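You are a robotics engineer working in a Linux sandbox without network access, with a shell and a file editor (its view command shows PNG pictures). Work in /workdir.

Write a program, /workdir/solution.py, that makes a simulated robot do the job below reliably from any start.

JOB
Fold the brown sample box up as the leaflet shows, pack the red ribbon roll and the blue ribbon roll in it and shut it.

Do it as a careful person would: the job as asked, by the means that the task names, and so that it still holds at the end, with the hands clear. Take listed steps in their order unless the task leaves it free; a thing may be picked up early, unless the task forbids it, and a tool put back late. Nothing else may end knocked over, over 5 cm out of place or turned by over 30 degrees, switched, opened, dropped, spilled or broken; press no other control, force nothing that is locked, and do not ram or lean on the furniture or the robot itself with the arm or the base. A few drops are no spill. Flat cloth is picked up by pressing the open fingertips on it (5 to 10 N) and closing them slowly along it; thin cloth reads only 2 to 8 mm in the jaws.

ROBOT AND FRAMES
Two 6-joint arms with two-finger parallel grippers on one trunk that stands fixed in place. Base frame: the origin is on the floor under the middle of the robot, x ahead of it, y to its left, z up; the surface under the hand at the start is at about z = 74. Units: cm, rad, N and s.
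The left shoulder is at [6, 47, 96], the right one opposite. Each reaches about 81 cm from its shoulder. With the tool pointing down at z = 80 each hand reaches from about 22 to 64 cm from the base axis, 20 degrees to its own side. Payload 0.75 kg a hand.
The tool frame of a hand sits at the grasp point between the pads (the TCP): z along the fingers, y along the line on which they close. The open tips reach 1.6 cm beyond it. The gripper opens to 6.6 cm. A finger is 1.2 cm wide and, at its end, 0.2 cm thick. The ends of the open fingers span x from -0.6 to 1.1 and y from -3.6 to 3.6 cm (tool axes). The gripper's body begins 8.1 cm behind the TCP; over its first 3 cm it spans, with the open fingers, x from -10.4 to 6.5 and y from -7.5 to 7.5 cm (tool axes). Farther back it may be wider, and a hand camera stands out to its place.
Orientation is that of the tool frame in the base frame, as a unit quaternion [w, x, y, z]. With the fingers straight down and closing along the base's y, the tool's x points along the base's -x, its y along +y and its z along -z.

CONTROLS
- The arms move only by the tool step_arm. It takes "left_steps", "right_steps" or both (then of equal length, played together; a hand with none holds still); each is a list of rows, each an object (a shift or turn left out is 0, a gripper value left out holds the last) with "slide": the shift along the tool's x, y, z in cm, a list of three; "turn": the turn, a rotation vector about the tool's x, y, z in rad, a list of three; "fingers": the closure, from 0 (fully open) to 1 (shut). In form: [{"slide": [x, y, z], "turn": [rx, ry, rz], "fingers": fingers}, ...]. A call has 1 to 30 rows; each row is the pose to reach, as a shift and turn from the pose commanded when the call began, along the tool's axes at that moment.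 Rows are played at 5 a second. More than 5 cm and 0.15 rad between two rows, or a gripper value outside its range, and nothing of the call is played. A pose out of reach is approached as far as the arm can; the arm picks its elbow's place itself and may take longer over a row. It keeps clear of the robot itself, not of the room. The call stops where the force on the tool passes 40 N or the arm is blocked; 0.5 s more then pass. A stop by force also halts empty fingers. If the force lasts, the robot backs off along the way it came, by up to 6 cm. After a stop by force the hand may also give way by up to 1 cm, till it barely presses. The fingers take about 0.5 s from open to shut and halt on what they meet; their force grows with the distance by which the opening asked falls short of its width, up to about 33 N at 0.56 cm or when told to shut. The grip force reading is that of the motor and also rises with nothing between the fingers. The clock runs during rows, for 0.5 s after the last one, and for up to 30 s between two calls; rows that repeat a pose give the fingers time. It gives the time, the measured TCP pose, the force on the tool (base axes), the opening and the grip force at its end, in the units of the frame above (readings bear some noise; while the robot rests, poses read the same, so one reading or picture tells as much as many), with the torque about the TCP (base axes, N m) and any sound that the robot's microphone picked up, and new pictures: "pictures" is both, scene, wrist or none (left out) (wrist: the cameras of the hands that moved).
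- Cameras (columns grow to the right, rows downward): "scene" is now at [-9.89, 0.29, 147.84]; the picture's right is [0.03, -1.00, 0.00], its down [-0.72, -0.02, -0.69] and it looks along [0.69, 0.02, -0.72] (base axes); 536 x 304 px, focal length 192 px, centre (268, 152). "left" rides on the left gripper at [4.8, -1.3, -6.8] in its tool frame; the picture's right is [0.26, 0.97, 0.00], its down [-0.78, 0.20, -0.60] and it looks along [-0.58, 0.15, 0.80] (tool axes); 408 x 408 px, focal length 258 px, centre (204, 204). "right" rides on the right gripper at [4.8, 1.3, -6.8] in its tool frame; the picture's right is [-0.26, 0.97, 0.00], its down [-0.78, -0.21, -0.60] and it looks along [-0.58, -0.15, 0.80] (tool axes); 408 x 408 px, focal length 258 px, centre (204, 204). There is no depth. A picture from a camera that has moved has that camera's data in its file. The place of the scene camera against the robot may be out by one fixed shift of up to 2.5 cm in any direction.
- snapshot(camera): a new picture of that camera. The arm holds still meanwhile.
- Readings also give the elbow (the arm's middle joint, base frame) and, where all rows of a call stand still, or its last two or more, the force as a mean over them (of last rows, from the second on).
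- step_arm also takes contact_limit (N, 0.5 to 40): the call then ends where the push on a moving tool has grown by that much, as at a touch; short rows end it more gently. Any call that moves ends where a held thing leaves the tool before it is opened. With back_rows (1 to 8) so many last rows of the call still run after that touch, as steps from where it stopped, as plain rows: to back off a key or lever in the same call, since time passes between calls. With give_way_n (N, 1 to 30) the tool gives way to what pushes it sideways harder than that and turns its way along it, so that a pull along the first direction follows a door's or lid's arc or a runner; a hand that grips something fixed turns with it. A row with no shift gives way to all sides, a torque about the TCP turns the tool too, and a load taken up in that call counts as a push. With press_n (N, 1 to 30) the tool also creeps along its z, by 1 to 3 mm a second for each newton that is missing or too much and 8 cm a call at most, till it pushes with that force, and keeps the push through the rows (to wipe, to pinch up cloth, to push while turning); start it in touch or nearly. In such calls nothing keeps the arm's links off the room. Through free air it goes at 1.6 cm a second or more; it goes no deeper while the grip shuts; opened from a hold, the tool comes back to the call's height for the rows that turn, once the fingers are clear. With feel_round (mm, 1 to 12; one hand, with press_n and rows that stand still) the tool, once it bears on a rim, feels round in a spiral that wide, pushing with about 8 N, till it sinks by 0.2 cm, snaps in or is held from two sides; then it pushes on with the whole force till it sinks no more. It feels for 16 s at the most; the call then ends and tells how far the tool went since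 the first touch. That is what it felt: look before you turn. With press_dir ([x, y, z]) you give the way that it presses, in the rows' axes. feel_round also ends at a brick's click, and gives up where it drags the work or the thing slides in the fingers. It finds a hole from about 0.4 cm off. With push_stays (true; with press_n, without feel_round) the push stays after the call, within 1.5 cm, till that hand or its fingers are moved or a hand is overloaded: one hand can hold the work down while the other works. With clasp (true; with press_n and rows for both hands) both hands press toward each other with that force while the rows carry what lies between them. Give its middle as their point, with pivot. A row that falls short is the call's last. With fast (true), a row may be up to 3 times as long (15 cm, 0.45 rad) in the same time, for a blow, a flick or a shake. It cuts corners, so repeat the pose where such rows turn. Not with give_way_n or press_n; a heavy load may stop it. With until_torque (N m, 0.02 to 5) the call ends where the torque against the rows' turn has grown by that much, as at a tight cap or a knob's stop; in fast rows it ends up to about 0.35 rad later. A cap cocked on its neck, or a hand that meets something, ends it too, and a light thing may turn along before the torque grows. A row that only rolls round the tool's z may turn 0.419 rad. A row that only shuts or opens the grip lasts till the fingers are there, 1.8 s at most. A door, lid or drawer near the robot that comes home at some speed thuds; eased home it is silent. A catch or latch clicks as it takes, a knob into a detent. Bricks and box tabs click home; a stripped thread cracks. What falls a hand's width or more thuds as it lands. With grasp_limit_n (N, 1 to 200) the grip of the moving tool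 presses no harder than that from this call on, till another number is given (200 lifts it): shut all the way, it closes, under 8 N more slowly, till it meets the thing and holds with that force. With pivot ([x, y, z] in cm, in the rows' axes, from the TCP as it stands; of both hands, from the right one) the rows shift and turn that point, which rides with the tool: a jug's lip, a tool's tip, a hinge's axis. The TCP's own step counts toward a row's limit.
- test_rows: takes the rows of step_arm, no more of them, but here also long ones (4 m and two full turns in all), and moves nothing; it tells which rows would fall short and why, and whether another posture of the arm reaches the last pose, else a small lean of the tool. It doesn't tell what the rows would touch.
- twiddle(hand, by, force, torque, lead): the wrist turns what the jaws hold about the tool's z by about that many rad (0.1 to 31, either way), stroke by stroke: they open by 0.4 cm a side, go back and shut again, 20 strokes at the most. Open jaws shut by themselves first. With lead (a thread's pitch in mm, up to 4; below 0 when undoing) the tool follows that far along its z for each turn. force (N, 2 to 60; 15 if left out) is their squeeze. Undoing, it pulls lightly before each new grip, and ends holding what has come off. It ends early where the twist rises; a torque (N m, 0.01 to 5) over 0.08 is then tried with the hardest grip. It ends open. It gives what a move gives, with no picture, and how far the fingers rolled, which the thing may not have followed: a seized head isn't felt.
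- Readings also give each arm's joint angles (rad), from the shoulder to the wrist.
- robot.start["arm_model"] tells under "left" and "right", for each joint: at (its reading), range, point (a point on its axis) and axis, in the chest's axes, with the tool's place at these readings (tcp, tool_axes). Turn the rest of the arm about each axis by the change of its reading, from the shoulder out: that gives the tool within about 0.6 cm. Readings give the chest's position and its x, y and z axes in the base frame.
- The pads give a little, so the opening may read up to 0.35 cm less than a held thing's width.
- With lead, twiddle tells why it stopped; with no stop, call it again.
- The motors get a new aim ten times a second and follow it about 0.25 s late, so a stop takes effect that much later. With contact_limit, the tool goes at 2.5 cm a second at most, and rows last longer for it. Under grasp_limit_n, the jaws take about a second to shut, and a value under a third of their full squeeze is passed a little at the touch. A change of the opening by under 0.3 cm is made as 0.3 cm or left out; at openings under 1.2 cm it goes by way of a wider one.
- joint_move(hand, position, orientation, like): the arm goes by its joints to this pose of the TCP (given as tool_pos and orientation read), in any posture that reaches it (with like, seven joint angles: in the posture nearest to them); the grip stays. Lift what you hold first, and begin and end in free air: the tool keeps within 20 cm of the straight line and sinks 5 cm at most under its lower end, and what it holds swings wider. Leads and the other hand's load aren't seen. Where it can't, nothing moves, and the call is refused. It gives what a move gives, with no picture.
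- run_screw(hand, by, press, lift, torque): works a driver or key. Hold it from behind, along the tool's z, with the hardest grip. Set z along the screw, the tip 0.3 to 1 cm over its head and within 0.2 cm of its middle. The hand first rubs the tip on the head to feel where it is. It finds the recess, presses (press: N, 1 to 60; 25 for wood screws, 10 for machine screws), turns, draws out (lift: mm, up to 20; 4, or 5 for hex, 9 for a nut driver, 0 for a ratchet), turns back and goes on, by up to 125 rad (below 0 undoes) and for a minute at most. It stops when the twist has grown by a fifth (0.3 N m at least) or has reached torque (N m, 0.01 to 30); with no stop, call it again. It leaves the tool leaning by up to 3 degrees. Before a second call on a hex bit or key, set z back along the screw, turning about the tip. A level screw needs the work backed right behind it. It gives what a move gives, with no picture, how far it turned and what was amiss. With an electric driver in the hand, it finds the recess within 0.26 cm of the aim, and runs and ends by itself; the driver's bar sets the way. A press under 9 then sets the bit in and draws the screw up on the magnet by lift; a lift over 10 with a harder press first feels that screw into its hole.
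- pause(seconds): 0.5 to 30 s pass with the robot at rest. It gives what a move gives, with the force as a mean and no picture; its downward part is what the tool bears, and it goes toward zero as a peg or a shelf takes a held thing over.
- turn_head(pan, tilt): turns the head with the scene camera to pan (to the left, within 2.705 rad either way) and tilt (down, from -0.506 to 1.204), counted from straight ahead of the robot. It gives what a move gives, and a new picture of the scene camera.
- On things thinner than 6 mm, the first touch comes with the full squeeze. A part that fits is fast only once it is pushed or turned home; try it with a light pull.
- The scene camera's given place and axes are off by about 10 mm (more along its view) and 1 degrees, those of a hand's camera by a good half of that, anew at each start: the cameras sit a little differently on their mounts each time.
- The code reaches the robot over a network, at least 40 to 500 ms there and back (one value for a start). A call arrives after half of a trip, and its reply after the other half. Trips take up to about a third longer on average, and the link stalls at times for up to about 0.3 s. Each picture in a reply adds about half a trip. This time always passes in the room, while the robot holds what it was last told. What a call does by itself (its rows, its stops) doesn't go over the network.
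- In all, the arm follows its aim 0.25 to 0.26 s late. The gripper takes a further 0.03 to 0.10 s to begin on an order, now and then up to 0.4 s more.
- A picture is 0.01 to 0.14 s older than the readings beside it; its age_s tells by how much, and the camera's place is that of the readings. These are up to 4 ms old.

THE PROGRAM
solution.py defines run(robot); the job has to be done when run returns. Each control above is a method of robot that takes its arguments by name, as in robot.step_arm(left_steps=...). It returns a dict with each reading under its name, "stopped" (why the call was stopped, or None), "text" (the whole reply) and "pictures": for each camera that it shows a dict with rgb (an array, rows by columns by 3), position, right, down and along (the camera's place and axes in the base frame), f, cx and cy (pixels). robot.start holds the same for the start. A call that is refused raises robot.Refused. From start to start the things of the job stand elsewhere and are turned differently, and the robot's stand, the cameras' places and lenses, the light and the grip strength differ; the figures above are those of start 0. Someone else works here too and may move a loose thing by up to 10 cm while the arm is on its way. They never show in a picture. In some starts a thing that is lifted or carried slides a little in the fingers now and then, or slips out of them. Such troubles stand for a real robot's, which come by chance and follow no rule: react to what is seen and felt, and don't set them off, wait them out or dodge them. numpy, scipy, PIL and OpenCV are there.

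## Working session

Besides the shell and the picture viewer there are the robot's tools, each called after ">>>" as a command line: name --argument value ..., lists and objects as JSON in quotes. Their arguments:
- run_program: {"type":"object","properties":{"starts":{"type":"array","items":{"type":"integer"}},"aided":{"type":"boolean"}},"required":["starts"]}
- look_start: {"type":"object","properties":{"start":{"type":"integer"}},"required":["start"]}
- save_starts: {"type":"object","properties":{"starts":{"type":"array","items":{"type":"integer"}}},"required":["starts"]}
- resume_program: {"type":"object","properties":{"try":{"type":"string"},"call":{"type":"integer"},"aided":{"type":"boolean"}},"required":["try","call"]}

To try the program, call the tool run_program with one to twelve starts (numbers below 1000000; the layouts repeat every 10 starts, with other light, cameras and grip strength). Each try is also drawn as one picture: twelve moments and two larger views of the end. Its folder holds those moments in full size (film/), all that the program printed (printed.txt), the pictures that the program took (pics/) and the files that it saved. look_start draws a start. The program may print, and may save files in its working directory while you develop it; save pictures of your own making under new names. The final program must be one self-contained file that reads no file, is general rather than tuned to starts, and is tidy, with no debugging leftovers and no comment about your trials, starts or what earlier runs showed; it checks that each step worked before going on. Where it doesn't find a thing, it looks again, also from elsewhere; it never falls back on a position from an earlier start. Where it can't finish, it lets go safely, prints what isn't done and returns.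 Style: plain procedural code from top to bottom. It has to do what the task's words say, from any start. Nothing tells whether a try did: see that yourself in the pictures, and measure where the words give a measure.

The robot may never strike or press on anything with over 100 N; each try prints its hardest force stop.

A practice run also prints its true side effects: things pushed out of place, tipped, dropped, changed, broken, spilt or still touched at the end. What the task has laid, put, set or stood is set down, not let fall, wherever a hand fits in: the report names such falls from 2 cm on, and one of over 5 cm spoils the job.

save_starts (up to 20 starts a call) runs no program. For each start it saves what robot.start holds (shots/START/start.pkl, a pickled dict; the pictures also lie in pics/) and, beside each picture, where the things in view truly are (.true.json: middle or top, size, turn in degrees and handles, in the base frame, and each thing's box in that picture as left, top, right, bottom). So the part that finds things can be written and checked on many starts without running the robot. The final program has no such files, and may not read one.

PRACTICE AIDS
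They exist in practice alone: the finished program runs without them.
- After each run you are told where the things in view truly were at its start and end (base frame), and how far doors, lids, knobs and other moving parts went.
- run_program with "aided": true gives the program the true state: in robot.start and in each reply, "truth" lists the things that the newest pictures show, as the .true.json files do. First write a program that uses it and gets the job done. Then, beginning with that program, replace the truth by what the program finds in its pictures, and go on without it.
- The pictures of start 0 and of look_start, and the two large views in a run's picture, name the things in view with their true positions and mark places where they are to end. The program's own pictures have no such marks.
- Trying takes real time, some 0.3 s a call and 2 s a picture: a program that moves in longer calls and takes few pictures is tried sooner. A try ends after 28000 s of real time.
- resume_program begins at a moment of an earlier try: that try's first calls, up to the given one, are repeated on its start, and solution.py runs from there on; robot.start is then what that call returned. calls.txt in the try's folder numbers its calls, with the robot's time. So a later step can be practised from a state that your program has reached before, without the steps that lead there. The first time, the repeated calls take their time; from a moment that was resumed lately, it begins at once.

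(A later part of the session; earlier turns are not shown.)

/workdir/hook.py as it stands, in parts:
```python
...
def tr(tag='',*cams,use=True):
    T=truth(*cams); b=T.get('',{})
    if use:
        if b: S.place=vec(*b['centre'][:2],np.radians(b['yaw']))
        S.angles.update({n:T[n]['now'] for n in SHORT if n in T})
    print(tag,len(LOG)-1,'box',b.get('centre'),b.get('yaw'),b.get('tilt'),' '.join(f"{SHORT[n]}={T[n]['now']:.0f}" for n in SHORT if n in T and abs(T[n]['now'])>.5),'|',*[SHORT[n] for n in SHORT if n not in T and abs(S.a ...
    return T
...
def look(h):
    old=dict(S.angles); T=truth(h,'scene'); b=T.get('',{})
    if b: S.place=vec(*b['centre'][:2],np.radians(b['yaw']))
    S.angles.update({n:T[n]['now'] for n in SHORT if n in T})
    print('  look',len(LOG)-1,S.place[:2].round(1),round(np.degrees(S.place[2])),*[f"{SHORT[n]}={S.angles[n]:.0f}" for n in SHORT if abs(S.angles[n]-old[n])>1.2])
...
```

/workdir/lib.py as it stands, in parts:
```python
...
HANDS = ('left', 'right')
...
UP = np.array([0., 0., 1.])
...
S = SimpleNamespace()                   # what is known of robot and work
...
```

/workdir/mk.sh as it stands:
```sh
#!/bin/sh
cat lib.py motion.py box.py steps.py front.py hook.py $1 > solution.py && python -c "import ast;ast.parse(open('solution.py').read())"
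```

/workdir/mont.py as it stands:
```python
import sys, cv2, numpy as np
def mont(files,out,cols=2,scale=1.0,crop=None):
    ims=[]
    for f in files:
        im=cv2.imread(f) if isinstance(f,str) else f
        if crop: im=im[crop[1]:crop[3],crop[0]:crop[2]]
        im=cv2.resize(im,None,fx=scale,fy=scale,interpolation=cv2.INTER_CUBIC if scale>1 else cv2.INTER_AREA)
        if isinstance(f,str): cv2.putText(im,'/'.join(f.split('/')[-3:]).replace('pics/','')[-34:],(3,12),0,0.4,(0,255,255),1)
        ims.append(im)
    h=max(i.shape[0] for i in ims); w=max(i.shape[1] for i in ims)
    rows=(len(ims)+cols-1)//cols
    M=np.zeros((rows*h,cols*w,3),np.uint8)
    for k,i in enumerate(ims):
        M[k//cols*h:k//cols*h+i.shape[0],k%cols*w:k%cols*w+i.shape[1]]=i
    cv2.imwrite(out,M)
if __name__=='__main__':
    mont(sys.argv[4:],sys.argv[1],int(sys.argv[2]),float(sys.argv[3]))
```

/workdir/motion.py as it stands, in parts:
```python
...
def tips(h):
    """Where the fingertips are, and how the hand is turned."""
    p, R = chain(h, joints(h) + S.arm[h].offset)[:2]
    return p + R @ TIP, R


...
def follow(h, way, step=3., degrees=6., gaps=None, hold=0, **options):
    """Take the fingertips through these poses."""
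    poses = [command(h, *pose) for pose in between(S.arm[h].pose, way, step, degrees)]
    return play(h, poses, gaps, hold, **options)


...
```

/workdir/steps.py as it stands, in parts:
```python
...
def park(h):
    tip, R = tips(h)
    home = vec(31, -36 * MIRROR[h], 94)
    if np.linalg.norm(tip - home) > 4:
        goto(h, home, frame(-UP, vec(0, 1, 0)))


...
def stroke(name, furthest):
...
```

```bash
cd /workdir && cat lib.py motion.py
```

```text
import re
from types import SimpleNamespace

import cv2
import numpy as np
from scipy.optimize import least_squares
from scipy.spatial.transform import Rotation

HANDS = ('left', 'right')
OTHER = {'left': 'right', 'right': 'left'}
MIRROR = {'left': -1, 'right': 1}
TABLE = 74.0
UP = np.array([0., 0., 1.])
TIP = np.array([.39, 0., 1.6])          # midway between the fingertips, tool frame
FULL_GAP = 6.6
SAG = np.radians([.3, .16, .17, .3, .3, 0])         # give of each joint per N m
DRAG = np.radians([.22, .75, .55, .3, .3, .35])     # lag of each joint from friction
S = SimpleNamespace()                   # what is known of robot and work


class GiveUp(Exception):
    pass


# ---------------------------------------------------------------- geometry

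def vec(*a):
    return np.array(a, float)


def unit(v):
    return v / np.linalg.norm(v)


def rot(v):
    return cv2.Rodrigues(np.asarray(v, float))[0]


def rotvec(R):
    return Rotation.from_matrix(R).as_rotvec()


def about(axis, degrees):
    return rot(np.asarray(axis, float) * np.radians(degrees))


def rz(a):
    c, s = np.cos(a), np.sin(a)
    return np.array([[c, -s, 0], [s, c, 0], [0, 0, 1]])


def ry(a):
    c, s = np.cos(a), np.sin(a)
    return np.array([[c, 0, s], [0, 1, 0], [-s, 0, c]])


def frame(z, y):
    """Tool orientation with the fingers along z, closing along y."""
    z = unit(np.asarray(z, float))
    y = unit(y - z * (y @ z))
    return np.array([np.cross(y, z), y, z]).T


# ---------------------------------------------------------------- arm model

def read_arm(model):
    point, at = np.array(model['point']), model['at']
    upper, fore = point[3] - point[1], point[5] - point[3]
    radial = np.cross(model['axis'][1], UP)
    return SimpleNamespace(
        shoulder=point[1] + np.round(S.now['chest position']),
        upper=np.linalg.norm(upper), fore=np.linalg.norm(fore),
        hand=np.linalg.norm(model['tcp'] - point[5]),
        bend=np.arctan2(upper @ radial, upper[2]) - at[1],
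        limits=np.delete(model['range'], 2, 0), offset=np.zeros(6), gap=FULL_GAP)


def chain(h, q):
    """TCP, orientation, and a point on each joint's axis with that axis."""
    arm, s = S.arm[h], MIRROR[h]
    waist = rz(s * q[0])
    fore = waist @ ry(q[1] + q[2])
    rolled = fore @ rz(s * q[3])
    R = rolled @ ry(q[4]) @ rz(s * q[5])
    elbow = arm.shoulder + arm.upper * (waist @ ry(q[1] + arm.bend))[:, 2]
    wrist = elbow + arm.fore * fore[:, 2]
    points = np.array([arm.shoulder, arm.shoulder, elbow, wrist, wrist, wrist])
    axes = np.array([s * UP, waist[:, 1], waist[:, 1], s * fore[:, 2], rolled[:, 1], s * R[:, 2]])
    return wrist + arm.hand * R[:, 2], R, points, axes


def solve(h, tip, R):
    """Joint angles that put the fingertips there, or None if too far."""
    arm, s = S.arm[h], MIRROR[h]
    w = tip - R @ TIP - arm.hand * R[:, 2] - arm.shoulder
    d = np.linalg.norm(w)
    if not 8 < d < arm.upper + arm.fore:
        return None
    azimuth, line = np.arctan2(w[1], w[0]), np.arccos(w[2] / d)
    a1 = line - np.arccos((d * d + arm.upper ** 2 - arm.fore ** 2) / (2 * d * arm.upper))
    a2 = line + np.arccos((d * d + arm.fore ** 2 - arm.upper ** 2) / (2 * d * arm.fore))
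    m = (rz(azimuth) @ ry(a2)).T @ R
    return vec(s * azimuth, a1 - arm.bend, a2 - a1 + arm.bend, s * np.arctan2(m[1, 2], m[0, 2]),
               np.arccos(np.clip(m[2, 2], -1, 1)), s * np.arctan2(m[2, 1], -m[2, 0]))


def ease(h, q):
    """How far (rad) the posture is from a joint's end, a stretched elbow or a straight wrist."""
    if q is None:
        return -1.
    low, high = S.arm[h].limits.T
    return min((q - low).min(), (high - q).min(), (q[2] - .3) / 2, q[4] - .2)


def weight_torque(h, q):
    p, R, points, axes = chain(h, q)
    masses = ((.8, .3 * points[1] + .7 * points[2], 1), (.32, .75 * points[2] + .25 * points[3], 2),
              (.41, .22 * points[2] + .78 * points[3], 3), (.12, points[4], 4),
              (.55, p - 11 * R[:, 2] - 1.5 * R[:, 0], 5))
    torque = np.zeros(6)
    for mass, centre, last in masses:
        moment = np.cross(centre - points[:last + 1], -.0981 * mass * UP)
        torque[:last + 1] += (moment * axes[:last + 1]).sum(1)
    return torque


def hand_balls(gap):
    """The hand as balls (x, y, z, radius) in the tool frame."""
    balls = [(0, y, -9.8, 1.9) for y in (-6, -4, -2, 0, 2, 4, 6)]
    balls += [(0, 0, z, 3.3) for z in (-13, -16.5, -20)]
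    balls += [(-4.5, 0, -12, 2.6), (-7.7, 0, -11, 3), (2.5, 0, -9.5, 2.2), (4.8, 0, -8.2, 2.5)]
    for s in (-1, 1):
        balls += [(x, s * (gap / 2 + y), z, r) for x, y, z, r in
                  ((.3, .5, -.2, 1), (.15, .8, -2, 1.55), (-.8, 1.3, -4.2, 1.6), (.8, 1.3, -4.2, 1.6),
                   (-1.4, 1.7, -6.8, 1.9), (1.1, 1.7, -6.8, 1.9))]
    return np.array(balls, float)


def arm_balls(h, q, gap):
    p, R, points, _ = chain(h, q)
    hand = hand_balls(gap)
    hand[:, :3] = hand[:, :3] @ R.T + p
    fore = [(*(points[3] + k * (points[2] - points[3])), 3) for k in (.15, .3, .45, .6)]
    return np.vstack([hand, fore])


def ball_gap(a, b):
    return (np.linalg.norm(a[:, None, :3] - b[None, :, :3], axis=2) - a[:, None, 3] - b[None, :, 3]).min()


def room_gap(balls):
    """Clearance of a hand, fingers aside, from the table and from the robot's deck."""
    body = balls[balls[:, 3] > 1.85]
    deck = np.hypot(np.maximum(body[:, 0] - 18, 0), np.maximum(body[:, 2] - 83, 0))
    return (np.minimum(body[:, 2] - TABLE, deck) - body[:, 3]).min()


# ---------------------------------------------------------------- moving

def call(name, **arguments):
    reply = getattr(S.robot, name)(**arguments)
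    if 't' in reply:
        S.now = reply
    return reply


def joints(h):
    return np.delete(S.now[h + '_joint angles'], 2)


def tips(h):
    """Where the fingertips are, and how the hand is turned."""
    p, R = chain(h, joints(h) + S.arm[h].offset)[:2]
    return p + R @ TIP, R


def gap(h):
    return S.now[h + '_finger_gap']


def push(h):
    return S.now[h + '_force'][2]


def take_stock(h):
    """Start afresh from the measured pose."""
    arm = S.arm[h]
    arm.q, arm.lag, arm.pose = joints(h), np.zeros(6), tips(h)
    arm.sent, arm.lead = chain(h, arm.q)[:2], np.zeros(3)


def command(h, tip, R):
    """The pose to ask for so that the soft arm gets its fingertips there."""
    arm = S.arm[h]
    q = solve(h, tip, R)
    if q is None:
        raise GiveUp('a place is out of reach of the %s arm' % h)
    q = q - arm.offset
    arm.lag = np.clip(arm.lag + (q - arm.q) / .002, -1, 1)
    arm.q, arm.pose = q, (tip, R)
    return chain(h, q - SAG * weight_torque(h, q) + DRAG * arm.lag)[:2]


def goto(h, tip, R):
    """A move by the joints through free air."""
    arm = S.arm[h]
    first, sent = joints(h), command(h, tip, R)
    arm.lead = np.zeros(3)
    try:
        reply = call('joint_move', hand=h, position=sent[0].tolist(), like=np.insert(arm.q, 2, 0).tolist(),
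                     orientation=np.roll(Rotation.from_matrix(sent[1]).as_quat(), 1).tolist())
    except S.robot.Refused:
        steps = np.linspace(first, arm.q, int(np.abs(arm.q - first).max() / .1) + 2)[1:-1]
        play(h, between(arm.sent, [chain(h, q)[:2] for q in steps] + [sent], 4, 8), None, 1)
        return
    arm.sent = sent
    if reply['stopped']:
        take_stock(h)


def between(start, way, step, degrees):
    poses, (p0, R0) = [], start
    for p, R in way:
        turn = rotvec(R0.T @ R)
        n = int(max(np.linalg.norm(p - p0) / step, np.degrees(np.linalg.norm(turn)) / degrees) + .999) or 1
        poses += [(p0 + (p - p0) * k / n, R0 @ rot(turn * k / n)) for k in range(1, n + 1)]
        p0, R0 = p, R
    return poses


def play(h, poses, gaps, hold, press=0, **options):
    """Send commanded poses as rows; False if a force stopped them."""
    arm = S.arm[h]
    gaps = np.broadcast_to(arm.gap if gaps is None else gaps, len(poses))
    rows = list(zip(poses, gaps))
    rows += rows[-1:] * hold
    while rows:
        (p0, R0), part = arm.sent, rows[:30]
        steps = [{'slide': (R0.T @ (p - p0)).tolist(), 'turn': rotvec(R0.T @ R).tolist(),
                  'fingers': float(np.clip(1 - g / FULL_GAP, 0, 1))} for (p, R), g in part]
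        if press:
            options.update(press_n=float(press), press_dir=(tips(h)[1].T @ -UP).tolist())
        stopped = call('step_arm', **{h + '_steps': steps}, **options)['stopped'] or ''
        row = re.search(r'row (\d+)', stopped)
        done = min(max(int(row[1]), 1), len(part)) if row else len(part)
        arm.sent, arm.gap = part[done - 1]
        rows = rows[done:]
        if stopped and 'left the tool' not in stopped:
            take_stock(h)
            return False
    return True


def follow(h, way, step=3., degrees=6., gaps=None, hold=0, **options):
    """Take the fingertips through these poses."""
    poses = [command(h, *pose) for pose in between(S.arm[h].pose, way, step, degrees)]
    return play(h, poses, gaps, hold, **options)


def nudge(h, way=None, press=0, gaps=None, hold=0, **options):
    """Rows counted from the last aim, for work in touch; with press the force sets the height."""
    arm = S.arm[h]
    (tip0, R0), (p0, sent) = arm.pose, arm.sent
    way = way or [arm.pose]
    poses = [(p0 + sent @ R0.T @ (tip - tip0 - (R - R0) @ TIP), sent @ R0.T @ R) for tip, R in way]
    arm.pose = way[-1]
    return play(h, poses, gaps, hold, press, **options)


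def swung(pose, point, axis, degrees):
    turn = about(axis, degrees)
    return point + turn @ (pose[0] - point), turn @ pose[1]


def swing(h, point, axis, degrees, step):
    n = int(abs(degrees) / step + .999) or 1
    return [swung(S.arm[h].pose, point, axis, degrees * k / n) for k in range(1, n + 1)]


def lift(h, rise, gaps=None):
    tip, R = S.arm[h].pose
    nudge(h, between((tip, R), [(tip + rise * UP, R)], 1.5, 6), gaps=gaps)
    goto(h, *tips(h))


def drifting(poses, shift):
    return [(p + shift * (k + 1) / len(poses), R) for k, (p, R) in enumerate(poses)]


def slide(h, shift, press, rows=4, **options):
    return nudge(h, drifting([S.arm[h].pose] * rows, shift), press, **options)


def bear_down(h, force):
    """Touch down and press. The arm is drawn in meanwhile, or its give would shove the work away."""
    home = unit((S.arm[h].shoulder - tips(h)[0]) * (1, 1, 0))
    nudge(h, press=6, hold=7)
    steps = int((force - 6) / 9 + .999)
    for k in range(1, steps + 1):
        slide(h, home * .05 * (force - 6) / steps, 6 + (force - 6) * k / steps, 3, hold=1)
```

```bash
cd /workdir && cat box.py steps.py
```

```text
# ---------------------------------------------------------------- the box

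def mirrored(half):
    return half + [(-x, y) for x, y in half[::-1]]


def make_panels():
    """The blank: x across, y towards the lid. Each panel has a parent, a point on its crease,
    the way it sticks out from there, and an outline."""
    panels = {
        'floor': (None, (0, 0), (0, 0), mirrored([(7.6, -8.15), (7.6, 8.15)])),
        'front wall': ('floor', (0, -8.15), (0, -1), mirrored([(7.7, -13.1), (7.7, -8.15)])),
        'wall top': ('front wall', (0, -13.1), (0, -1), mirrored([(7.45, -13.75), (7.45, -13.1)])),
        'inner wall': ('wall top', (0, -13.75), (0, -1), mirrored([(7.1, -18.5), (7.39, -13.75)])),
        'back wall': ('floor', (0, 8.15), (0, 1), mirrored([(7.7, 8.15), (7.7, 13.05)])),
        'lid': ('back wall', (0, 13.05), (0, 1), mirrored([(7.3, 13.05), (7.3, 28.3)])),
        'lid flap': ('lid', (0, 28.3), (0, 1), mirrored([(6.82, 28.3), (5.55, 32.69)]))}
    for name, s in (('right', 1), ('left', -1)):
        side = name + ' side'
        for key, parent, crease, out, outline in (
                (side, 'floor', (7.6, 0), (1, 0), [(7.6, -7.85), (12.6, -7.85), (12.6, 7.85), (7.6, 7.85)]),
                (name + ' front ear', side, (10.15, -7.85), (0, -1),
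                 [(7.9, -13.83), (11.41, -13.83), (12.4, -11.83), (12.4, -7.85), (7.9, -7.85)]),
                (name + ' back ear', side, (10.15, 7.85), (0, 1),
                 [(7.9, 7.85), (12.4, 7.85), (12.4, 11.58), (11.41, 13.58), (7.9, 13.58)]),
                (name + ' lid wing', 'lid', (7.3, 22.3), (1, 0),
                 [(7.3, 13.6), (8.2, 14.1), (9, 14.68), (10, 15.9), (11.32, 18.31), (11.32, 26.3), (7.3, 27.9)])):
            panels[key] = (parent, (s * crease[0], crease[1]), (s * out[0], out[1]),
                           [(s * x, y) for x, y in outline][::s])
    for name, (parent, crease, out, outline) in panels.items():
        crease, out = vec(*crease, CARD / 2), vec(*out, 0)
        outline = np.array([(x, y, CARD / 2) for x, y in outline])
        panels[name] = SimpleNamespace(parent=parent, crease=crease, out=out, axis=np.cross(out, UP),
                                       outline=outline, width=((outline - crease) @ out).max())
    return panels


CARD = .3
SIDES = {1: 'right', -1: 'left'}
PANELS = make_panels()


def panel_frames(place, angles):
    """Turn and shift that take each panel from the flat blank to where it is."""
    frames = {'floor': (rz(place[2]), vec(place[0], place[1], TABLE))}
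    for name, panel in PANELS.items():
        if panel.parent:
            R, p = frames[panel.parent]
            fold = about(panel.axis, angles[name])
            frames[name] = R @ fold, p + R @ (panel.crease - fold @ panel.crease)
    return frames


def at(x, y, z=0.):
    """A point given in the box's own axes."""
    return rz(S.place[2]) @ vec(x, y, z) + vec(S.place[0], S.place[1], TABLE)


def way(x, y, z=0.):
    return rz(S.place[2]) @ vec(x, y, z)


def crease_of(name):
    """Middle of a panel's crease, its outward way when unfolded, and its axis."""
    panel = PANELS[name]
    R, p = panel_frames(S.place, S.angles)[panel.parent]
    return p + R @ panel.crease, R @ panel.out, R @ panel.axis


def work_balls(without=()):
    """Raised card edges and loose rolls, as balls."""
    points = []
    for name, (R, p) in panel_frames(S.place, S.angles).items():
        if name not in without:
            corners = PANELS[name].outline @ R.T + p
            for a, b in zip(corners, np.roll(corners, 1, 0)):
                points += list(np.linspace(a, b, int(np.linalg.norm(b - a) / 2) + 2))
    balls = [(*p, .2) for p in points if p[2] > TABLE + .8]
    return np.array(balls + [(*p, TABLE, 3.2) for p in S.rolls.values()] + [(0, 0, 0, 0)])


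def comfort(h, poses, opening, obstacles, other=None):
    """The least margin (cm, or tenths of a rad) along these poses."""
    least, last = 9., None
    for pose in poses:
        q = solve(h, *pose)
        least = min(least, 10 * ease(h, q))
        if least < 0:
            return least
        if last is not None and np.abs(q - last).max() > 1.6:
            return -1.
        last = q
        balls = arm_balls(h, q, opening)
        least = min(least, room_gap(balls), ball_gap(balls[balls[:, 3] > 1.85], obstacles))
        if other is not None:
            least = min(least, ball_gap(balls, other) - 1)
    return least


# ---------------------------------------------------------------- placing the work within reach

EASY = .8           # a plan with this margin needs no better place


def park(h):
    tip, R = tips(h)
    home = vec(31, -36 * MIRROR[h], 94)
    if np.linalg.norm(tip - home) > 4:
        goto(h, home, frame(-UP, vec(0, 1, 0)))


def approach(h, tip, R, opening, height=9., stop=1.):
    """From above down to just over that pose."""
    goto(h, tip + height * UP, R)
    return follow(h, [(tip + stop * UP, R)], 1.5, gaps=opening)


def leanings(h, point, leans, turns=(0, 90, 180, 270), side=0):
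    """Orientations that point down, and by these angles away from the shoulder."""
    away = about(UP, side) @ unit((point - S.arm[h].shoulder) * (1, 1, 0))
    for lean in leans:
        for turn in turns:
            yield lean, about(np.cross(away, UP), lean) @ frame(-UP, about(UP, turn) @ away)


def haul(h, shift, press):
    """Drag the pinned card along."""
    goal = tips(h)[0] + shift
    for _ in range(4):
        left = (goal - tips(h)[0]) * (1, 1, 0)
        far = np.linalg.norm(left)
        if far < .8:
            break
        slide(h, left * (1 + .5 / far), press, int(far / .9) + 2, hold=1)


def drag(shift):
    obstacles, choices = work_balls(), []
    for h in HANDS:
        for point in (at(0, 0, CARD), at(0, -3, CARD), at(0, 3, CARD), at(0, 20, CARD)):
            if point @ way(0, 1) < at(0, 8) @ way(0, 1) or S.angles['back wall'] + S.angles['lid'] < 5:
                for lean, R in leanings(h, point, (0, 15, 30)):
                    score = min(comfort(h, [(point, R)], 0, obstacles), 1.5,
                                comfort(h, [(point + shift, R)], 0, obstacles + (*shift, 0)))
                    choices.append((score - lean / 60 - np.linalg.norm(point - at(0, 0)) / 60, h, point, R))
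    score, h, point, R = max(choices, key=lambda c: c[0])
    print('drag', shift, h, '%.1f' % score)
    park(OTHER[h])
    approach(h, point, R, 0)
    bear_down(h, 8)
    before = tips(h)[0]
    haul(h, shift, 8)
    S.place[:2] += (tips(h)[0] - before)[:2]
    lift(h, 9)
    return h


def arrange(planner, *arguments):
    """A plan for the next piece of work; the box is dragged first if it lies awkwardly."""
    plan = planner(*arguments)
    if plan.score >= EASY:
        return plan
    place, best, shift = S.place.copy(), plan.score + .25, None
    grid = [vec(x, y, 0) for x in np.arange(-15, 16, 2.5) for y in np.arange(-15, 16, 2.5)]
    for step in sorted(grid, key=np.linalg.norm)[1:]:
        cost = np.linalg.norm(step) / 40
        if 1.5 - cost <= best:
            break
        if has_room(place, step):
            S.place = place + step
            score = planner(*arguments).score - cost
            if score > best:
                best, shift = score, step
    S.place = place
    if shift is not None:
        look(drag(shift))
        plan = planner(*arguments)
    return plan


def best_of(choices):
    return max(choices, key=lambda c: c.score, default=SimpleNamespace(score=-9, info=()))


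# ---------------------------------------------------------------- raising a panel with one hand
# One fingertip pins the card inside the crease, the other takes the panel's edge, and the hand
# rolls about the first. Card springs back by a good third, so it takes several strokes.

PIN = 23            # N
ROLL = 36           # degrees


def rest_angle(bent):
    return max(0., .64 * (bent - 10))


def astride(pin, R, out, axis, roll, opening):
    """The hand's pose with one fingertip on the pin point."""
    turn = about(axis, roll)
    return pin + turn @ out * opening / 2, turn @ R


def plan_stroke(name):
    crease, out, axis = crease_of(name)
    width, angle = PANELS[name].width, S.angles[name]
    if name == 'inner wall':
        crease, out, axis = crease_of('wall top')
        width, angle = width + .6, angle + S.angles['wall top']
    flat = angle < 4
    reach = width * np.cos(np.radians(angle)) + CARD / 2 * np.sin(np.radians(angle))
    room = .55 if flat else .7
    inside = min(FULL_GAP - room - reach, 1.5 if flat else width + .7)
    span = min(FULL_GAP, inside + max(reach, .5) + room)
    obstacles, choices = work_balls([name]), []
    for h in HANDS:
        for lean in range(-30, 31, 10):
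            for along in (0,) if name == 'inner wall' else (-2, 0, 2):
                for flip in (1, -1):
                    R = about(out, lean) @ frame(-UP, flip * out)
                    pin = crease + along * axis - inside * out + CARD / 2 * UP
                    poses = (astride(pin - drift * out, R, out, axis, roll, g) for roll, g, drift in
                             ((-5, span, -.5), (0, span, 1.5), (ROLL / 2, span - 1, 2), (ROLL + 2, 3, 3), (ROLL, 3, 0)))
                    score = min(comfort(h, poses, 4, obstacles), 1.5) - (lean / 40) ** 2 - abs(along) / 20
                    choices.append(SimpleNamespace(score=score, h=h, R=R, pin=pin, info=(lean, along, flip)))
    plan = best_of(choices)
    vars(plan).update(out=out, axis=axis, width=width, flat=flat, inside=inside, span=span)
    return plan


def stroke(name, furthest):
    plan = arrange(plan_stroke, name)
    h, R, out, axis, span, inside, flat = plan.h, plan.R, plan.out, plan.axis, plan.span, plan.inside, plan.flat
    arm = S.arm[h]
    print('stroke', name, '%.1f' % plan.score, h, plan.info, 'a %.1f' % inside)

    def finger(side, pose=None):
        tip, turned = pose or arm.pose
        return tip + side * turned @ R.T @ out * gap(h) / 2

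    def rolled(pose):
        return np.degrees(np.arcsin((pose[1] @ R.T @ out)[2] / np.cross(axis, out)[2]))

    def moment():
        return S.now[h + '_moment'] @ axis

    def trace(path, press, hold=0):
        """Keep the pinning fingertip still through these rolls and openings."""
        point, lead = finger(-1), rolled(arm.pose) - rolled(tips(h))
        poses = [astride(point, R, out, axis, roll + lead, g) for roll, g in path]
        return nudge(h, poses, press, [g for _, g in path], hold)

    park(OTHER[h])
    approach(h, *astride(plan.pin, R, out, axis, -5 if flat else 1, span), span)
    bear_down(h, PIN)
    if flat:
        first = moment()
        for _ in range(10):
            nudge(h, swing(h, finger(1), axis, .6, 1), PIN, hold=1)
            if moment() < first - .04 * PIN:
                break
    landed = finger(-1, tips(h))
    slide(h, -(.4 if flat else 1.4) * out, PIN, gaps=.62 * inside, hold=3, grasp_limit_n=13)
    start = finger(-1, tips(h))
    for _ in range(7):
        slide(h, -.8 * out, PIN, 3, hold=1)
        if (start - finger(-1, tips(h))) @ out > .3:
            break
    for _ in range(5):
        step = min(13, ROLL - rolled(tips(h)))
        if step < 2 or flat and gap(h) < plan.width - 1.5:
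            break
        nudge(h, drifting(swing(h, finger(-1), axis, step, 1.5 if flat else 2.5), -.045 * step * out), PIN)
    back = []
    if furthest > 140 and inside > plan.width - .9:
        radius = inside * np.sin(np.radians(ROLL))
        for angle in np.radians(np.linspace(90 + ROLL, furthest, 9)[1:]):
            across = inside + radius * np.cos(angle) + CARD / 2 * np.sin(angle)
            rise = radius * np.sin(angle) - CARD / 2 * np.cos(angle) - CARD / 2
            back.insert(0, (np.degrees(np.arctan2(rise, across)), np.hypot(rise, across)))
        trace(back[::-1], PIN + 4, 10)
        brief(h, 'LS RS LFE LBE RFE RBE LW RW FL', 'scene')
        back = back[1::2]
    else:
        nudge(h, press=PIN, hold=10)
    print('   t%.0f g%.2f' % (rolled(tips(h)), gap(h)))
    slide(h, 1.5 * out, 7, hold=1)
    trace(back + list(np.linspace(back[-1] if back else (rolled(tips(h)), gap(h)), (3, span), 17)[1:]), 7)
    haul(h, out * ((landed - finger(-1, tips(h))) @ out), 7)
    lift(h, 9)
    return h


# ---------------------------------------------------------------- sliding the box by a standing side

def plan_carry(goal):
    start, obstacles, choices = S.place.copy(), work_balls(), []
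    turn = (goal[2] - start[2] + np.pi) % (2 * np.pi) - np.pi
    for h in HANDS:
        for side in SIDES:
            for y in (-3, 3):
                for lean in (-30, -15, 0, 15, 30):
                    for flip in (1, -1):
                        tip, R = at(7.9 * side, y, 2.3), about(way(1, 0), lean) @ frame(-UP, way(flip, 0))
                        poses = [(rz(k * turn) @ (tip - at(0, 0)) + at(0, 0) + k * (goal - start) * (1, 1, 0),
                                  rz(k * turn) @ R) for k in np.linspace(0, 1, 4)]
                        score = min(comfort(h, poses[:1], 4, obstacles), comfort(h, poses, 4, obstacles[-1:]), 1.5)
                        choices.append(SimpleNamespace(score=score - (lean / 60) ** 2, h=h, poses=poses))
    return best_of(choices)


def carry(goal):
    plan = plan_carry(goal)
    h = plan.h
    print('carry', h, '%.1f' % plan.score)
    park(OTHER[h])
    approach(h, *plan.poses[0], 4, stop=0)
    nudge(h, gaps=0, hold=4, grasp_limit_n=20)
    follow(h, plan.poses[1:], .8, 3, hold=1)
    nudge(h, gaps=3, hold=2)
    S.place = goal.copy()
    follow(h, [(plan.poses[-1][0] + 9 * UP, plan.poses[-1][1])], 1.5)
    return h
```

```bash
cd /workdir && cat front.py hook.py x5.py
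```

```text
# ---------------------------------------------------------------- work with one hand holding the floor down

def finger_points(sides):
    """The edges of the fingers on these sides (+1, -1) of the tool's y, from the middle of the pad's end."""
    return np.array([(x, y * (.21 + .43 * d), -d) for d in np.arange(0, 6.1, .5)
                     for x in (-.49 - .36 * d, .49 + .22 * d) for y in (0, *sides)])


def girth(R, normal, along, extent, sides=(1, -1)):
    """How far the fingers stand out from their tip towards a panel that reaches so far along them."""
    points = finger_points(sides) @ R.T
    return (points[points @ along <= extent] @ normal).max()


def spot(name, angle, x, y):
    """A point of a panel, given on the flat blank, and the panel's axes at that angle."""
    R, p = panel_frames(S.place, {**S.angles, name: angle})[name]
    return p + R @ vec(x, y, CARD / 2), R


def plan_hold(h, end):
    """Shut fingers on the floor, leaning away from the end of the box that is worked on."""
    obstacles, choices = work_balls(), []
    for point in (at(x, -4.5 * end, CARD) for x in (-.5, .5)):
        for side in (-40, 0, 40):
            for lean, R in leanings(h, point, (20, 32, 44), side=side):
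                score = min(comfort(h, [(point, R)], 0, obstacles), 1.5)
                if score > 0:
                    balls = arm_balls(h, solve(h, point, R), 0)
                    into = ((balls[:, :3] - at(0, 0)) @ way(0, end) + balls[:, 3]).max()
                    choices.append(SimpleNamespace(score=score - max(into + 3, 0) / 12 - lean / 400, ease=score, h=h,
                                                   point=point, R=R, balls=balls, info=(lean, side, round(into, 1))))
    return best_of(choices)


def hold_down(hold):
    approach(hold.h, hold.point, hold.R, 0)
    bear_down(hold.h, PIN)
    nudge(hold.h, press=PIN, hold=2, push_stays=True)


def let_up(h):
    home = unit((S.arm[h].shoulder - tips(h)[0]) * (1, 1, 0))
    slide(h, -.05 * (PIN - 6) * home, 6, 3, hold=1)
    lift(h, 9)


def strive(h, tip, R, opening=0., tries=1, most=4., **options):
    """Move against a resistance: the aim is led on by as much as the soft arm stays behind.
    Returns how far short the fingertips end."""
    arm = S.arm[h]
    for _ in range(tries):
        part = between(arm.pose, [(tip + arm.lead, R)], .6, 4)
        gaps = np.linspace(arm.gap, opening, len(part) + 1)[1:]
        if not play(h, [command(h, *pose) for pose in part], gaps, 0, **options):
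            return np.inf
        short = tip - tips(h)[0]
        arm.lead = arm.lead + short - np.clip(short, -.25, .25)
        arm.lead *= most / max(most, np.linalg.norm(arm.lead))
        if np.linalg.norm(short) < .5:
            break
    return np.linalg.norm(short)


def push_along(plan, back, most, names=''):
    """Come down at the first pose, go through the others, ease off to one of them and rise."""
    h = plan.h
    approach(h, *plan.poses[0], plan.gaps[0], stop=0)
    for k in range(1, len(plan.poses)):
        if strive(h, *plan.poses[k], plan.gaps[k], 3 if k == len(plan.poses) - 1 else 1, most) > 1.8:
            print('blocked', k)
            break
        if S.verbose: brief(h, names, 'scene')
    brief(h, names, 'scene')
    for k in range(k - 1, back - 1, -1) if k > back else range(k - 1, -1, -1):
        follow(h, [plan.poses[k]], .8, gaps=plan.gaps[k])
    follow(h, [(plan.poses[k][0] + 9 * UP, plan.poses[k][1])], 1.5)


def plan_ear(hold, side, end):
    """One pad pushes the ear round, low down: pushed high up, the side would tip in and ground it."""
    name = SIDES[side] + (' back ear' if end > 0 else ' front ear')
    h, obstacles, choices = OTHER[hold.h], work_balls(), []
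    angles = np.linspace(S.angles[name], 156, 9)
    spots = [spot(name, angle, 8.9 * side, 12.2 * end) for angle in angles]
    for lean in (15, 25, 35):
        for first, last in ((14, -22), (14, -8), (6, -22), (6, -8), (0, -15)):
            for flip in (1, -1):
                poses, gaps, high = [], [], 0
                for k, (point, panel) in enumerate(spots):
                    tilt = np.interp(angles[k], (30, 130), (first, last))
                    R = about(way(-end, 0), lean) @ about(way(0, side), tilt) @ frame(-UP, way(side * flip, 0))
                    normal, along = panel[:, 2], side * panel[:, 0]
                    off = girth(R, normal, along, 3.5, [flip])
                    high = max(high, (off - girth(R, normal, along, .8, [flip])) * (1 if angles[k] < 60 else .4))
                    opening = np.interp(angles[k], (75, 115), (3, 0))
                    finger = point - normal * (off + CARD / 2 + 1.2 * (k == 0))
                    finger[2] = max(finger[2], TABLE + 1.1)
                    poses.append((finger - flip * R[:, 1] * opening / 2, R))
                    gaps.append(opening)
                score = min(comfort(h, poses[::2], 2, obstacles, hold.balls), 1.5) - high - lean / 400
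                choices.append(SimpleNamespace(score=score, h=h, poses=poses, gaps=gaps, info=(lean, first, last, flip, round(high, 1))))
    return best_of(choices)


def plan_side(hold, side, end, furthest):
    """Push a side in, or out if it stands steeper than that."""
    name = SIDES[side] + ' side'
    h, obstacles, choices = OTHER[hold.h], work_balls(), []
    first = S.angles[name]
    spots = [spot(name, angle, 11.2 * side, 3.5 * end)
             for angle in np.linspace(first, furthest, int(abs(furthest - first) / 14) + 2)]
    for lean in (10, 25, 40):
        for tilt in (-30, -15, 0, 15, 30):
            for flip in (1, -1):
                R, poses = about(way(-end, 0), lean) @ about(way(0, 1), tilt) @ frame(-UP, way(0, flip)), []
                for k, (point, panel) in enumerate(spots):
                    normal = np.sign(furthest - first) * panel[:, 2]
                    off = girth(R, normal, side * panel[:, 0], 1.4) + CARD / 2 + 1.4 * (k == 0)
                    poses.append((point - off * normal, R))
                score = min(comfort(h, poses[::2], 0, obstacles, hold.balls), 1.5) - (tilt / 80) ** 2 - lean / 200
                choices.append(SimpleNamespace(score=score, h=h, poses=poses, gaps=[0] * len(poses), info=(lean, tilt, flip)))
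    return best_of(choices)


# Front wall, wall top and inner wall as they go over, with the hand's lean and opening.
ROLL_OVER = [(80, 0, 52, -45, 6), (90, 5, 60, -42, 6.5), (90, 15, 80, -36, 6.5), (90, 35, 90, -28, 5.6),
             (90, 55, 95, -18, 4), (90, 70, 98, -8, 2.2), (90, 85, 95, 0, 1.2)]
FRONT = 'front wall', 'wall top', 'inner wall'


def plan_front(hold):
    """One finger pushes the inner wall up, over and down; the other comes down outside the front wall."""
    h, now = OTHER[hold.h], (*(S.angles[name] for name in FRONT), -45, 0)
    path, points = [now, now, np.add(now, ROLL_OVER[0]) / 2] + ROLL_OVER, []
    for k, state in enumerate(path):
        R, p = panel_frames(S.place, {**S.angles, **dict(zip(FRONT, state))})['inner wall']
        points.append(p + R @ vec(0, -16.4 if k < 3 else -16.9, -2.5 if k == 0 else -.2))
    obstacles, choices = work_balls(FRONT), []
    inward, axis = way(0, 1), way(-1, 0)
    for flip in (1, -1):
        rolls, seats = [], []
        for tilt in range(-20, 31, 10):
            R = about(inward, tilt) @ frame(-UP, flip * inward)
            poses = [astride(point, R, -inward, axis, *state[3:]) for point, state in zip(points, path)]
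            score = min(comfort(h, poses, 2, obstacles, hold.balls), 1.5) - (tilt / 90) ** 2
            rolls.append(SimpleNamespace(score=score, h=h, poses=poses, gaps=[p[4] for p in path], info=(tilt, flip)))
        for x, tilt in ((3, 28), (3, 18), (-3, -12), (-3, -22)):
            pose = at(x, -7.75, 2.3), about(inward, tilt) @ frame(-UP, flip * inward)
            score = comfort(h, [pose], 1.5, obstacles)
            if score > 0:
                seat = plan_seat(hold.h, arm_balls(h, solve(h, *pose), 1.5))
                seat.score, seat.clasp, seat.info = min(score, seat.score), pose, (x, tilt, *seat.info)
                seats.append(seat)
        plan = best_of(rolls)
        plan.seat = best_of(seats)
        plan.info = (*plan.info, round(plan.score, 1), round(plan.seat.score, 1), plan.seat.info)
        plan.score = min(plan.score, plan.seat.score)
        choices.append(plan)
    if S.verbose: print(*[c.info for c in choices])
    return best_of(choices)


def plan_seat(h, other):
    """Shut fingers laid across the top of the front wall from inside the box."""
    obstacles, choices = work_balls(FRONT), []
    for x in (-4, -2.5, 2.5, 4):
        for swing_by in (-30, -15, 0, 15, 30):
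            for lean in (62, 67):
                for turn in (0, 180):
                    R = about(UP, swing_by) @ about(way(-1, 0), lean) @ frame(-UP, about(UP, turn) @ way(0, 1))
                    under = finger_points((1, -1)) @ R.T
                    under = under[np.abs(under @ way(0, 1) - 1.5) < .5]
                    tip = at(x, -7.6, 5.6) - 1.5 * way(0, 1) - under[:, 2].min() * UP
                    score = min(comfort(h, [(tip, R), (tip + 4 * UP, R)], 0, obstacles, other), 1.5)
                    choices.append(SimpleNamespace(score=score - abs(swing_by) / 100 - abs(lean - 67) / 30,
                                                   h=h, tip=tip, R=R, info=(x, swing_by, lean, turn)))
    return best_of(choices)


def plan_end(end):
    choices = []
    for h in HANDS:
        hold = plan_hold(h, end)
        if hold.score > -9:
            parts = [plan_ear(hold, side, end) for side in SIDES] + [plan_side(hold, side, end, 149 if end > 0 else 92) for side in SIDES] + ([plan_front(hold)] if end < 0 else [])
            choices.append(SimpleNamespace(score=min(hold.ease, *(p.score for p in parts)), hold=hold, parts=parts))
    return best_of(choices)


def fold_front(work):
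    h, seat = work.h, work.seat
    H, N = seat.h, 'FW WT IW LS RS'
    approach(h, *work.poses[0], 0, stop=0)
    for k in range(1, len(work.poses)):
        strive(h, *work.poses[k], work.gaps[k], 2, 2, grasp_limit_n=200)
    brief(h, N, 'scene', H)
    follow(h, [seat.clasp], 1, 4, 1.7)
    strive(h, *seat.clasp, 1.7, 3, 2)
    let_up(H)
    approach(H, seat.tip, seat.R, 0, 6, 1)
    tr('seat', H, h, 'scene')
    aim = tips(H)[0]
    for force in (5, 10, 16, 23, 30, 30):
        slide(H, (aim - tips(H)[0]) * (1.3, 1.3, 0) + .25 * way(0, 1) * (force > 5), force, 3, hold=2 + 4 * (force == 5))
        brief(H, N, 'scene', h)
    nudge(H, press=30, hold=2, push_stays=True)
    for f in (5, 200):
        nudge(h, gaps=0, hold=5, grasp_limit_n=f)
        brief(h, N, 'scene', H)
    nudge(h, gaps=3, hold=2)
    brief(h, N, 'scene', H)
    lift(H, 6)
    brief(h, N, 'scene', H)


# ================================================================ dev hook
import pickle
np.set_printoptions(precision=2, suppress=True, linewidth=170)
MODEL={'left': {'at': [0.52255, -0.24312, 0.0, 1.9628, 0.00017, 1.4392, 0.51924], 'range': [[-3.05433, 3.05433], [-1.81514, 1.22173], [0.0, 0.0], [0.03491, 3.10669], [-3.05433, 3.05433], [-1.8326, 2.19911], [-3.05433, 3.05433]], 'point': [[6.0, 47.0, -4.8], [6.0, 47.0, 0.0], [6.0, 47.0, 0.0], [4.75, 47.72, 30.55], [21.89, 37.85, 27.59], [30.46, 32.91, 26.1], [30.3, 33.0, 15.63]], 'axis': [[0.0, 0.0, -1.0], [0.4992, 0.8665, 0.0], [0.0, 0.0, 0.0], [0.4992, 0.8665, 0.0], [-0.8569, 0.4936, 0.1483], [0.4991, 0.8665, -0.0002], [0.015, -0.0084, 0.9999]], 'slides': [False, False, False, False, False, False, False], 'tcp': [30.17, 33.08, 6.13], 'tool_axes': [[-0.9999, 0.0025, 0.0142], [0.0026, 1.0, 0.0084], [-0.0142, 0.0084, -0.9999]]}, 'right': {'at': [-0.36739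, 0.10577, 0.0, 1.87797, -0.00052, 1.18525, -0.36477], 'range': [[-3.05433, 3.05433], [-1.81514, 1.22173], [0.0, 0.0], [0.03491, 3.10669], [-3.05433, 3.05433], [-1.8326, 2.19911], [-3.05433, 3.05433]], 'point': [[6.0, -47.0, -4.81], [6.0, -47.0, 0.0], [6.0, -47.0, 0.0], [14.48, -50.26, 29.2], [31.58, -56.84, 21.18], [40.13, -60.13, 17.16], [39.86, -60.04, 6.69]], 'axis': [[0.0, 0.0, 1.0], [0.3591, 0.9333, 0.0], [0.0, 0.0, 0.0], [0.3591, 0.9333, 0.0], [0.8548, -0.329, -0.4013], [0.3589, 0.9334, -0.0005], [-0.0258, 0.0094, -0.9996]], 'slides': [False, False, False, False, False, False, False], 'tcp': [39.62, -59.95, -2.8], 'tool_axes': [[-0.9997, 0.0031, 0.025], [0.0033, 1.0, 0.0093], [-0.025, 0.0094, -0.9996]]}}
LOG=[]; S.verbose=0
SHORT={'left side':'LS','right side':'RS','left front ear':'LFE','right front ear':'RFE','left back ear':'LBE','right back ear':'RBE','front wall':'FW','wall top':'WT','inner wall':'IW','back wall':'BW','lid':'LID','left lid wing':'LW','right lid wing':'RW','lid flap':'FL'}
_call=call
def call(name,**k):
    r=_call(name,**k); LOG.append((name,k,{},r))
    if r.get('stopped'): print('STOP',len(LOG)-1,name,r['stopped'])
    for key in r:
        if 'out of reach' in key: print('REACH',len(LOG)-1,key)
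    for l in r.get('text','').split('\n'):
        if re.search('click|sound|thud|heard',l): print('SOUND',len(LOG)-1,l)
    return r
def truth(*cams):
    return {t['name'].replace('brown sample box','').strip():t for cam in cams or ['scene'] for t in call('snapshot',camera=cam).get('truth',[])}
def tr(tag='',*cams,use=True):
    T=truth(*cams); b=T.get('',{})
    if use:
        if b: S.place=vec(*b['centre'][:2],np.radians(b['yaw']))
        S.angles.update({n:T[n]['now'] for n in SHORT if n in T})
    print(tag,len(LOG)-1,'box',b.get('centre'),b.get('yaw'),b.get('tilt'),' '.join(f"{SHORT[n]}={T[n]['now']:.0f}" for n in SHORT if n in T and abs(T[n]['now'])>.5),'|',*[SHORT[n] for n in SHORT if n not in T and abs(S.angles[n])>.5])
    return T
def inbox(p): return rz(S.place[2]).T@(p-at(0,0))
def rept(h,tag=''):
    p,R=tips(h); c,Rc=S.arm[h].pose; B=rz(S.place[2])
    print(tag,h[0],'tip',inbox(p),'err',B.T@(p-c),np.degrees(B.T@rotvec(R@Rc.T)).round(1),'F',(B.T@vec(*S.now[h+'_force'])).round(0),'gap',gap(h))
def begin(robot):
    S.robot,S.now=robot,robot.start; LOG.append(('start',{},{},robot.start))
    S.now.setdefault('chest position',[0,0,96])
    S.arm={h:read_arm(robot.start.get('arm_model',MODEL)[h]) for h in HANDS}
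    S.arm['left'].offset=np.radians([0.09,0.5,-1.1,-0.65,2.07,0.04]); S.arm['right'].offset=np.radians([1.,-0.64,0.74,-1.52,-1.13,0.02])
    S.angles={n:0. for n in PANELS if n!='floor'}; S.rolls={}
    for h in HANDS:
        take_stock(h); S.arm[h].gap=gap(h)
def run(robot):
    begin(robot)
    try: test()
    finally: pickle.dump(LOG,open('log.pkl','wb'))
def look(h):
    old=dict(S.angles); T=truth(h,'scene'); b=T.get('',{})
    if b: S.place=vec(*b['centre'][:2],np.radians(b['yaw']))
    S.angles.update({n:T[n]['now'] for n in SHORT if n in T})
    print('  look',len(LOG)-1,S.place[:2].round(1),round(np.degrees(S.place[2])),*[f"{SHORT[n]}={S.angles[n]:.0f}" for n in SHORT if abs(S.angles[n]-old[n])>1.2])
def has_room(place,step):
    p=place+step
    return 32<p[0]<48 and -22<p[1]<8
def brief(h,names,*cams):
    T=truth(h,*cams); p,R=tips(h); L={v:k for k,v in SHORT.items()}
    print(len(LOG)-1,inbox(p).round(1),'g%.1f'%gap(h),(rz(S.place[2]).T@vec(*S.now[h+'_force'])).round(0),'t',T.get('',{}).get('tilt'),*['%s=%.0f'%(n,T[L[n]]['now']) for n in names.split() if L[n] in T])
N='FW WT IW LS RS'
def test():
    tr('start','left','right','scene')
    h='left'; H='right'
    tip,R=tips(h); follow(h,[(tip+6*UP+way(6,-8),R)])
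    tip,R=tips(H); follow(H,[(at(0,-9.,9),R),(at(0,-9.,6.7),R)],1.5)
    aim = tips(H)[0]
    for force in (5, 12, 19, 26,28):
        slide(H, (aim - tips(H)[0]) * (1.3, 1.3, 0) + .25 * way(0, 1) * (force > 5), force, 3, hold=2 + 4 * (force == 5))
        brief(H, N, 'scene', h)
    slide(H,-.5*way(0,1),5,3,hold=2)
    lift(H,6)
    brief(H,N,'scene',h)
```

```bash
cd /workdir && ls runs/057_start1 runs/057_start1/film && cat runs/057_start1/printed.txt | tail -40; ls v | head -30; cat vw.py
```

```text
runs/057_start1:
calls.txt
film
film.png
log.pkl
pics
printed.txt
solution.py

runs/057_start1/film:
00_880s.png
01_912s.png
02_912s.png
03_919s.png
04_921s.png
05_924s.png
06_924s.png
07_927s.png
08_930s.png
09_935s.png
10_935s.png
11_936s.png
start 3 box [39.0, -3.1, 74.1] -175.0 0 LS=89 RS=89 LBE=81 FW=90 WT=82 IW=97 |
9 [-0.5 -9.4  5.8] g0.0 [5. 5. 7.] t 0 FW=90 WT=82 IW=97 LS=89 RS=89
13 [-0.5 -9.5  5.9] g0.0 [ 5.  4. 13.] t 1 FW=90 WT=82 IW=97 LS=89 RS=89
17 [-0.6 -9.4  5.9] g0.0 [ 3.  2. 18.] t 0 FW=90 WT=82 IW=97 LS=89 RS=89
21 [-0.5 -9.5  6. ] g0.0 [ 6.  4. 27.] t 0 FW=90 WT=88 IW=92 LS=89 RS=89
25 [-0.5 -9.3  6. ] g0.0 [ 5.  1. 35.] t 0 FW=89 WT=88 IW=91 LS=89 RS=89
31 [ 0.8 -7.4  7.9] g0.0 [-4. -5. -4.] t 0 FW=89 WT=88 IW=91 LS=89 RS=89
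a.png
m.png
m2.png
import sys,glob,cv2,numpy as np
from mont import mont
# vw.py run cols scale crop(x0,y0,x1,y1 or -) ids...
d=[x for x in sorted(glob.glob('/workdir/runs/*')) if x.split('/')[-1].startswith('%03d'%int(sys.argv[1]))][0]
cols=int(sys.argv[2]); sc=float(sys.argv[3]); crop=None if sys.argv[4]=='-' else [int(v) for v in sys.argv[4].split(',')]
fs=sorted(glob.glob(d+'/pics/*.png'),key=lambda f:int(f.split('/')[-1].split('_')[0]))
if len(sys.argv)==5: print([f.split('/')[-1][:-4] for f in fs]); sys.exit()
ims=[]
for i in sys.argv[5:]:
    for f in fs:
        if int(f.split('/')[-1].split('_')[0])==int(i):
            im=cv2.imread(f)
            if crop: im=im[crop[1]:crop[3],crop[0]:crop[2]]
            im=cv2.resize(im,None,fx=sc,fy=sc,interpolation=cv2.INTER_CUBIC); cv2.putText(im,i,(3,14),0,.5,(0,255,255),1); ims.append(im)
mont(ims,'v/a.png',cols,1)
```

View /workdir/runs/057_start1/film.png

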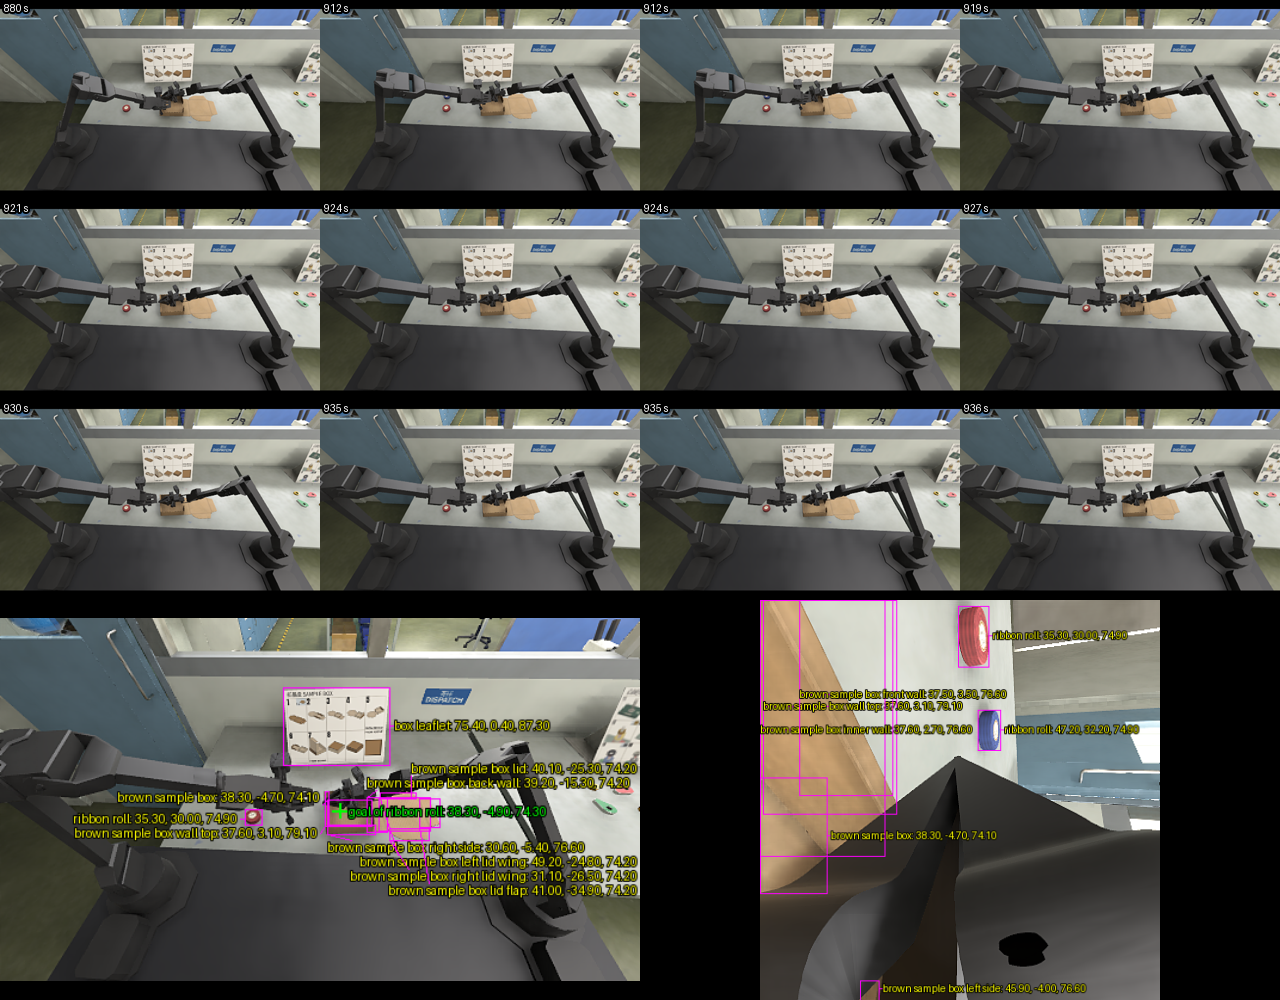

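```bash
cd /workdir && cat > x5.py <<'EOF'
def test():
    tr('start','left','right','scene')
    tip,R=tips('right'); follow('right',[(tip+7*UP,R)])
    S.rolls={'a':(35.3,30),'b':(47.2,32.2)}
    for name in ('left lid wing','right lid wing','lid flap'):
        for k in range(5):
            if S.angles[name]>=94: break
            look(stroke(name,168))
    for h in HANDS: park(h)
    tr('end','left','right','scene')
EOF
sed -i "s/        brief(h, 'LS RS LFE LBE RFE RBE LW RW FL', 'scene')/        brief(h, 'LW RW FL', 'scene')/" steps.py
./mk.sh x5.py
```

```text
(no output)
```

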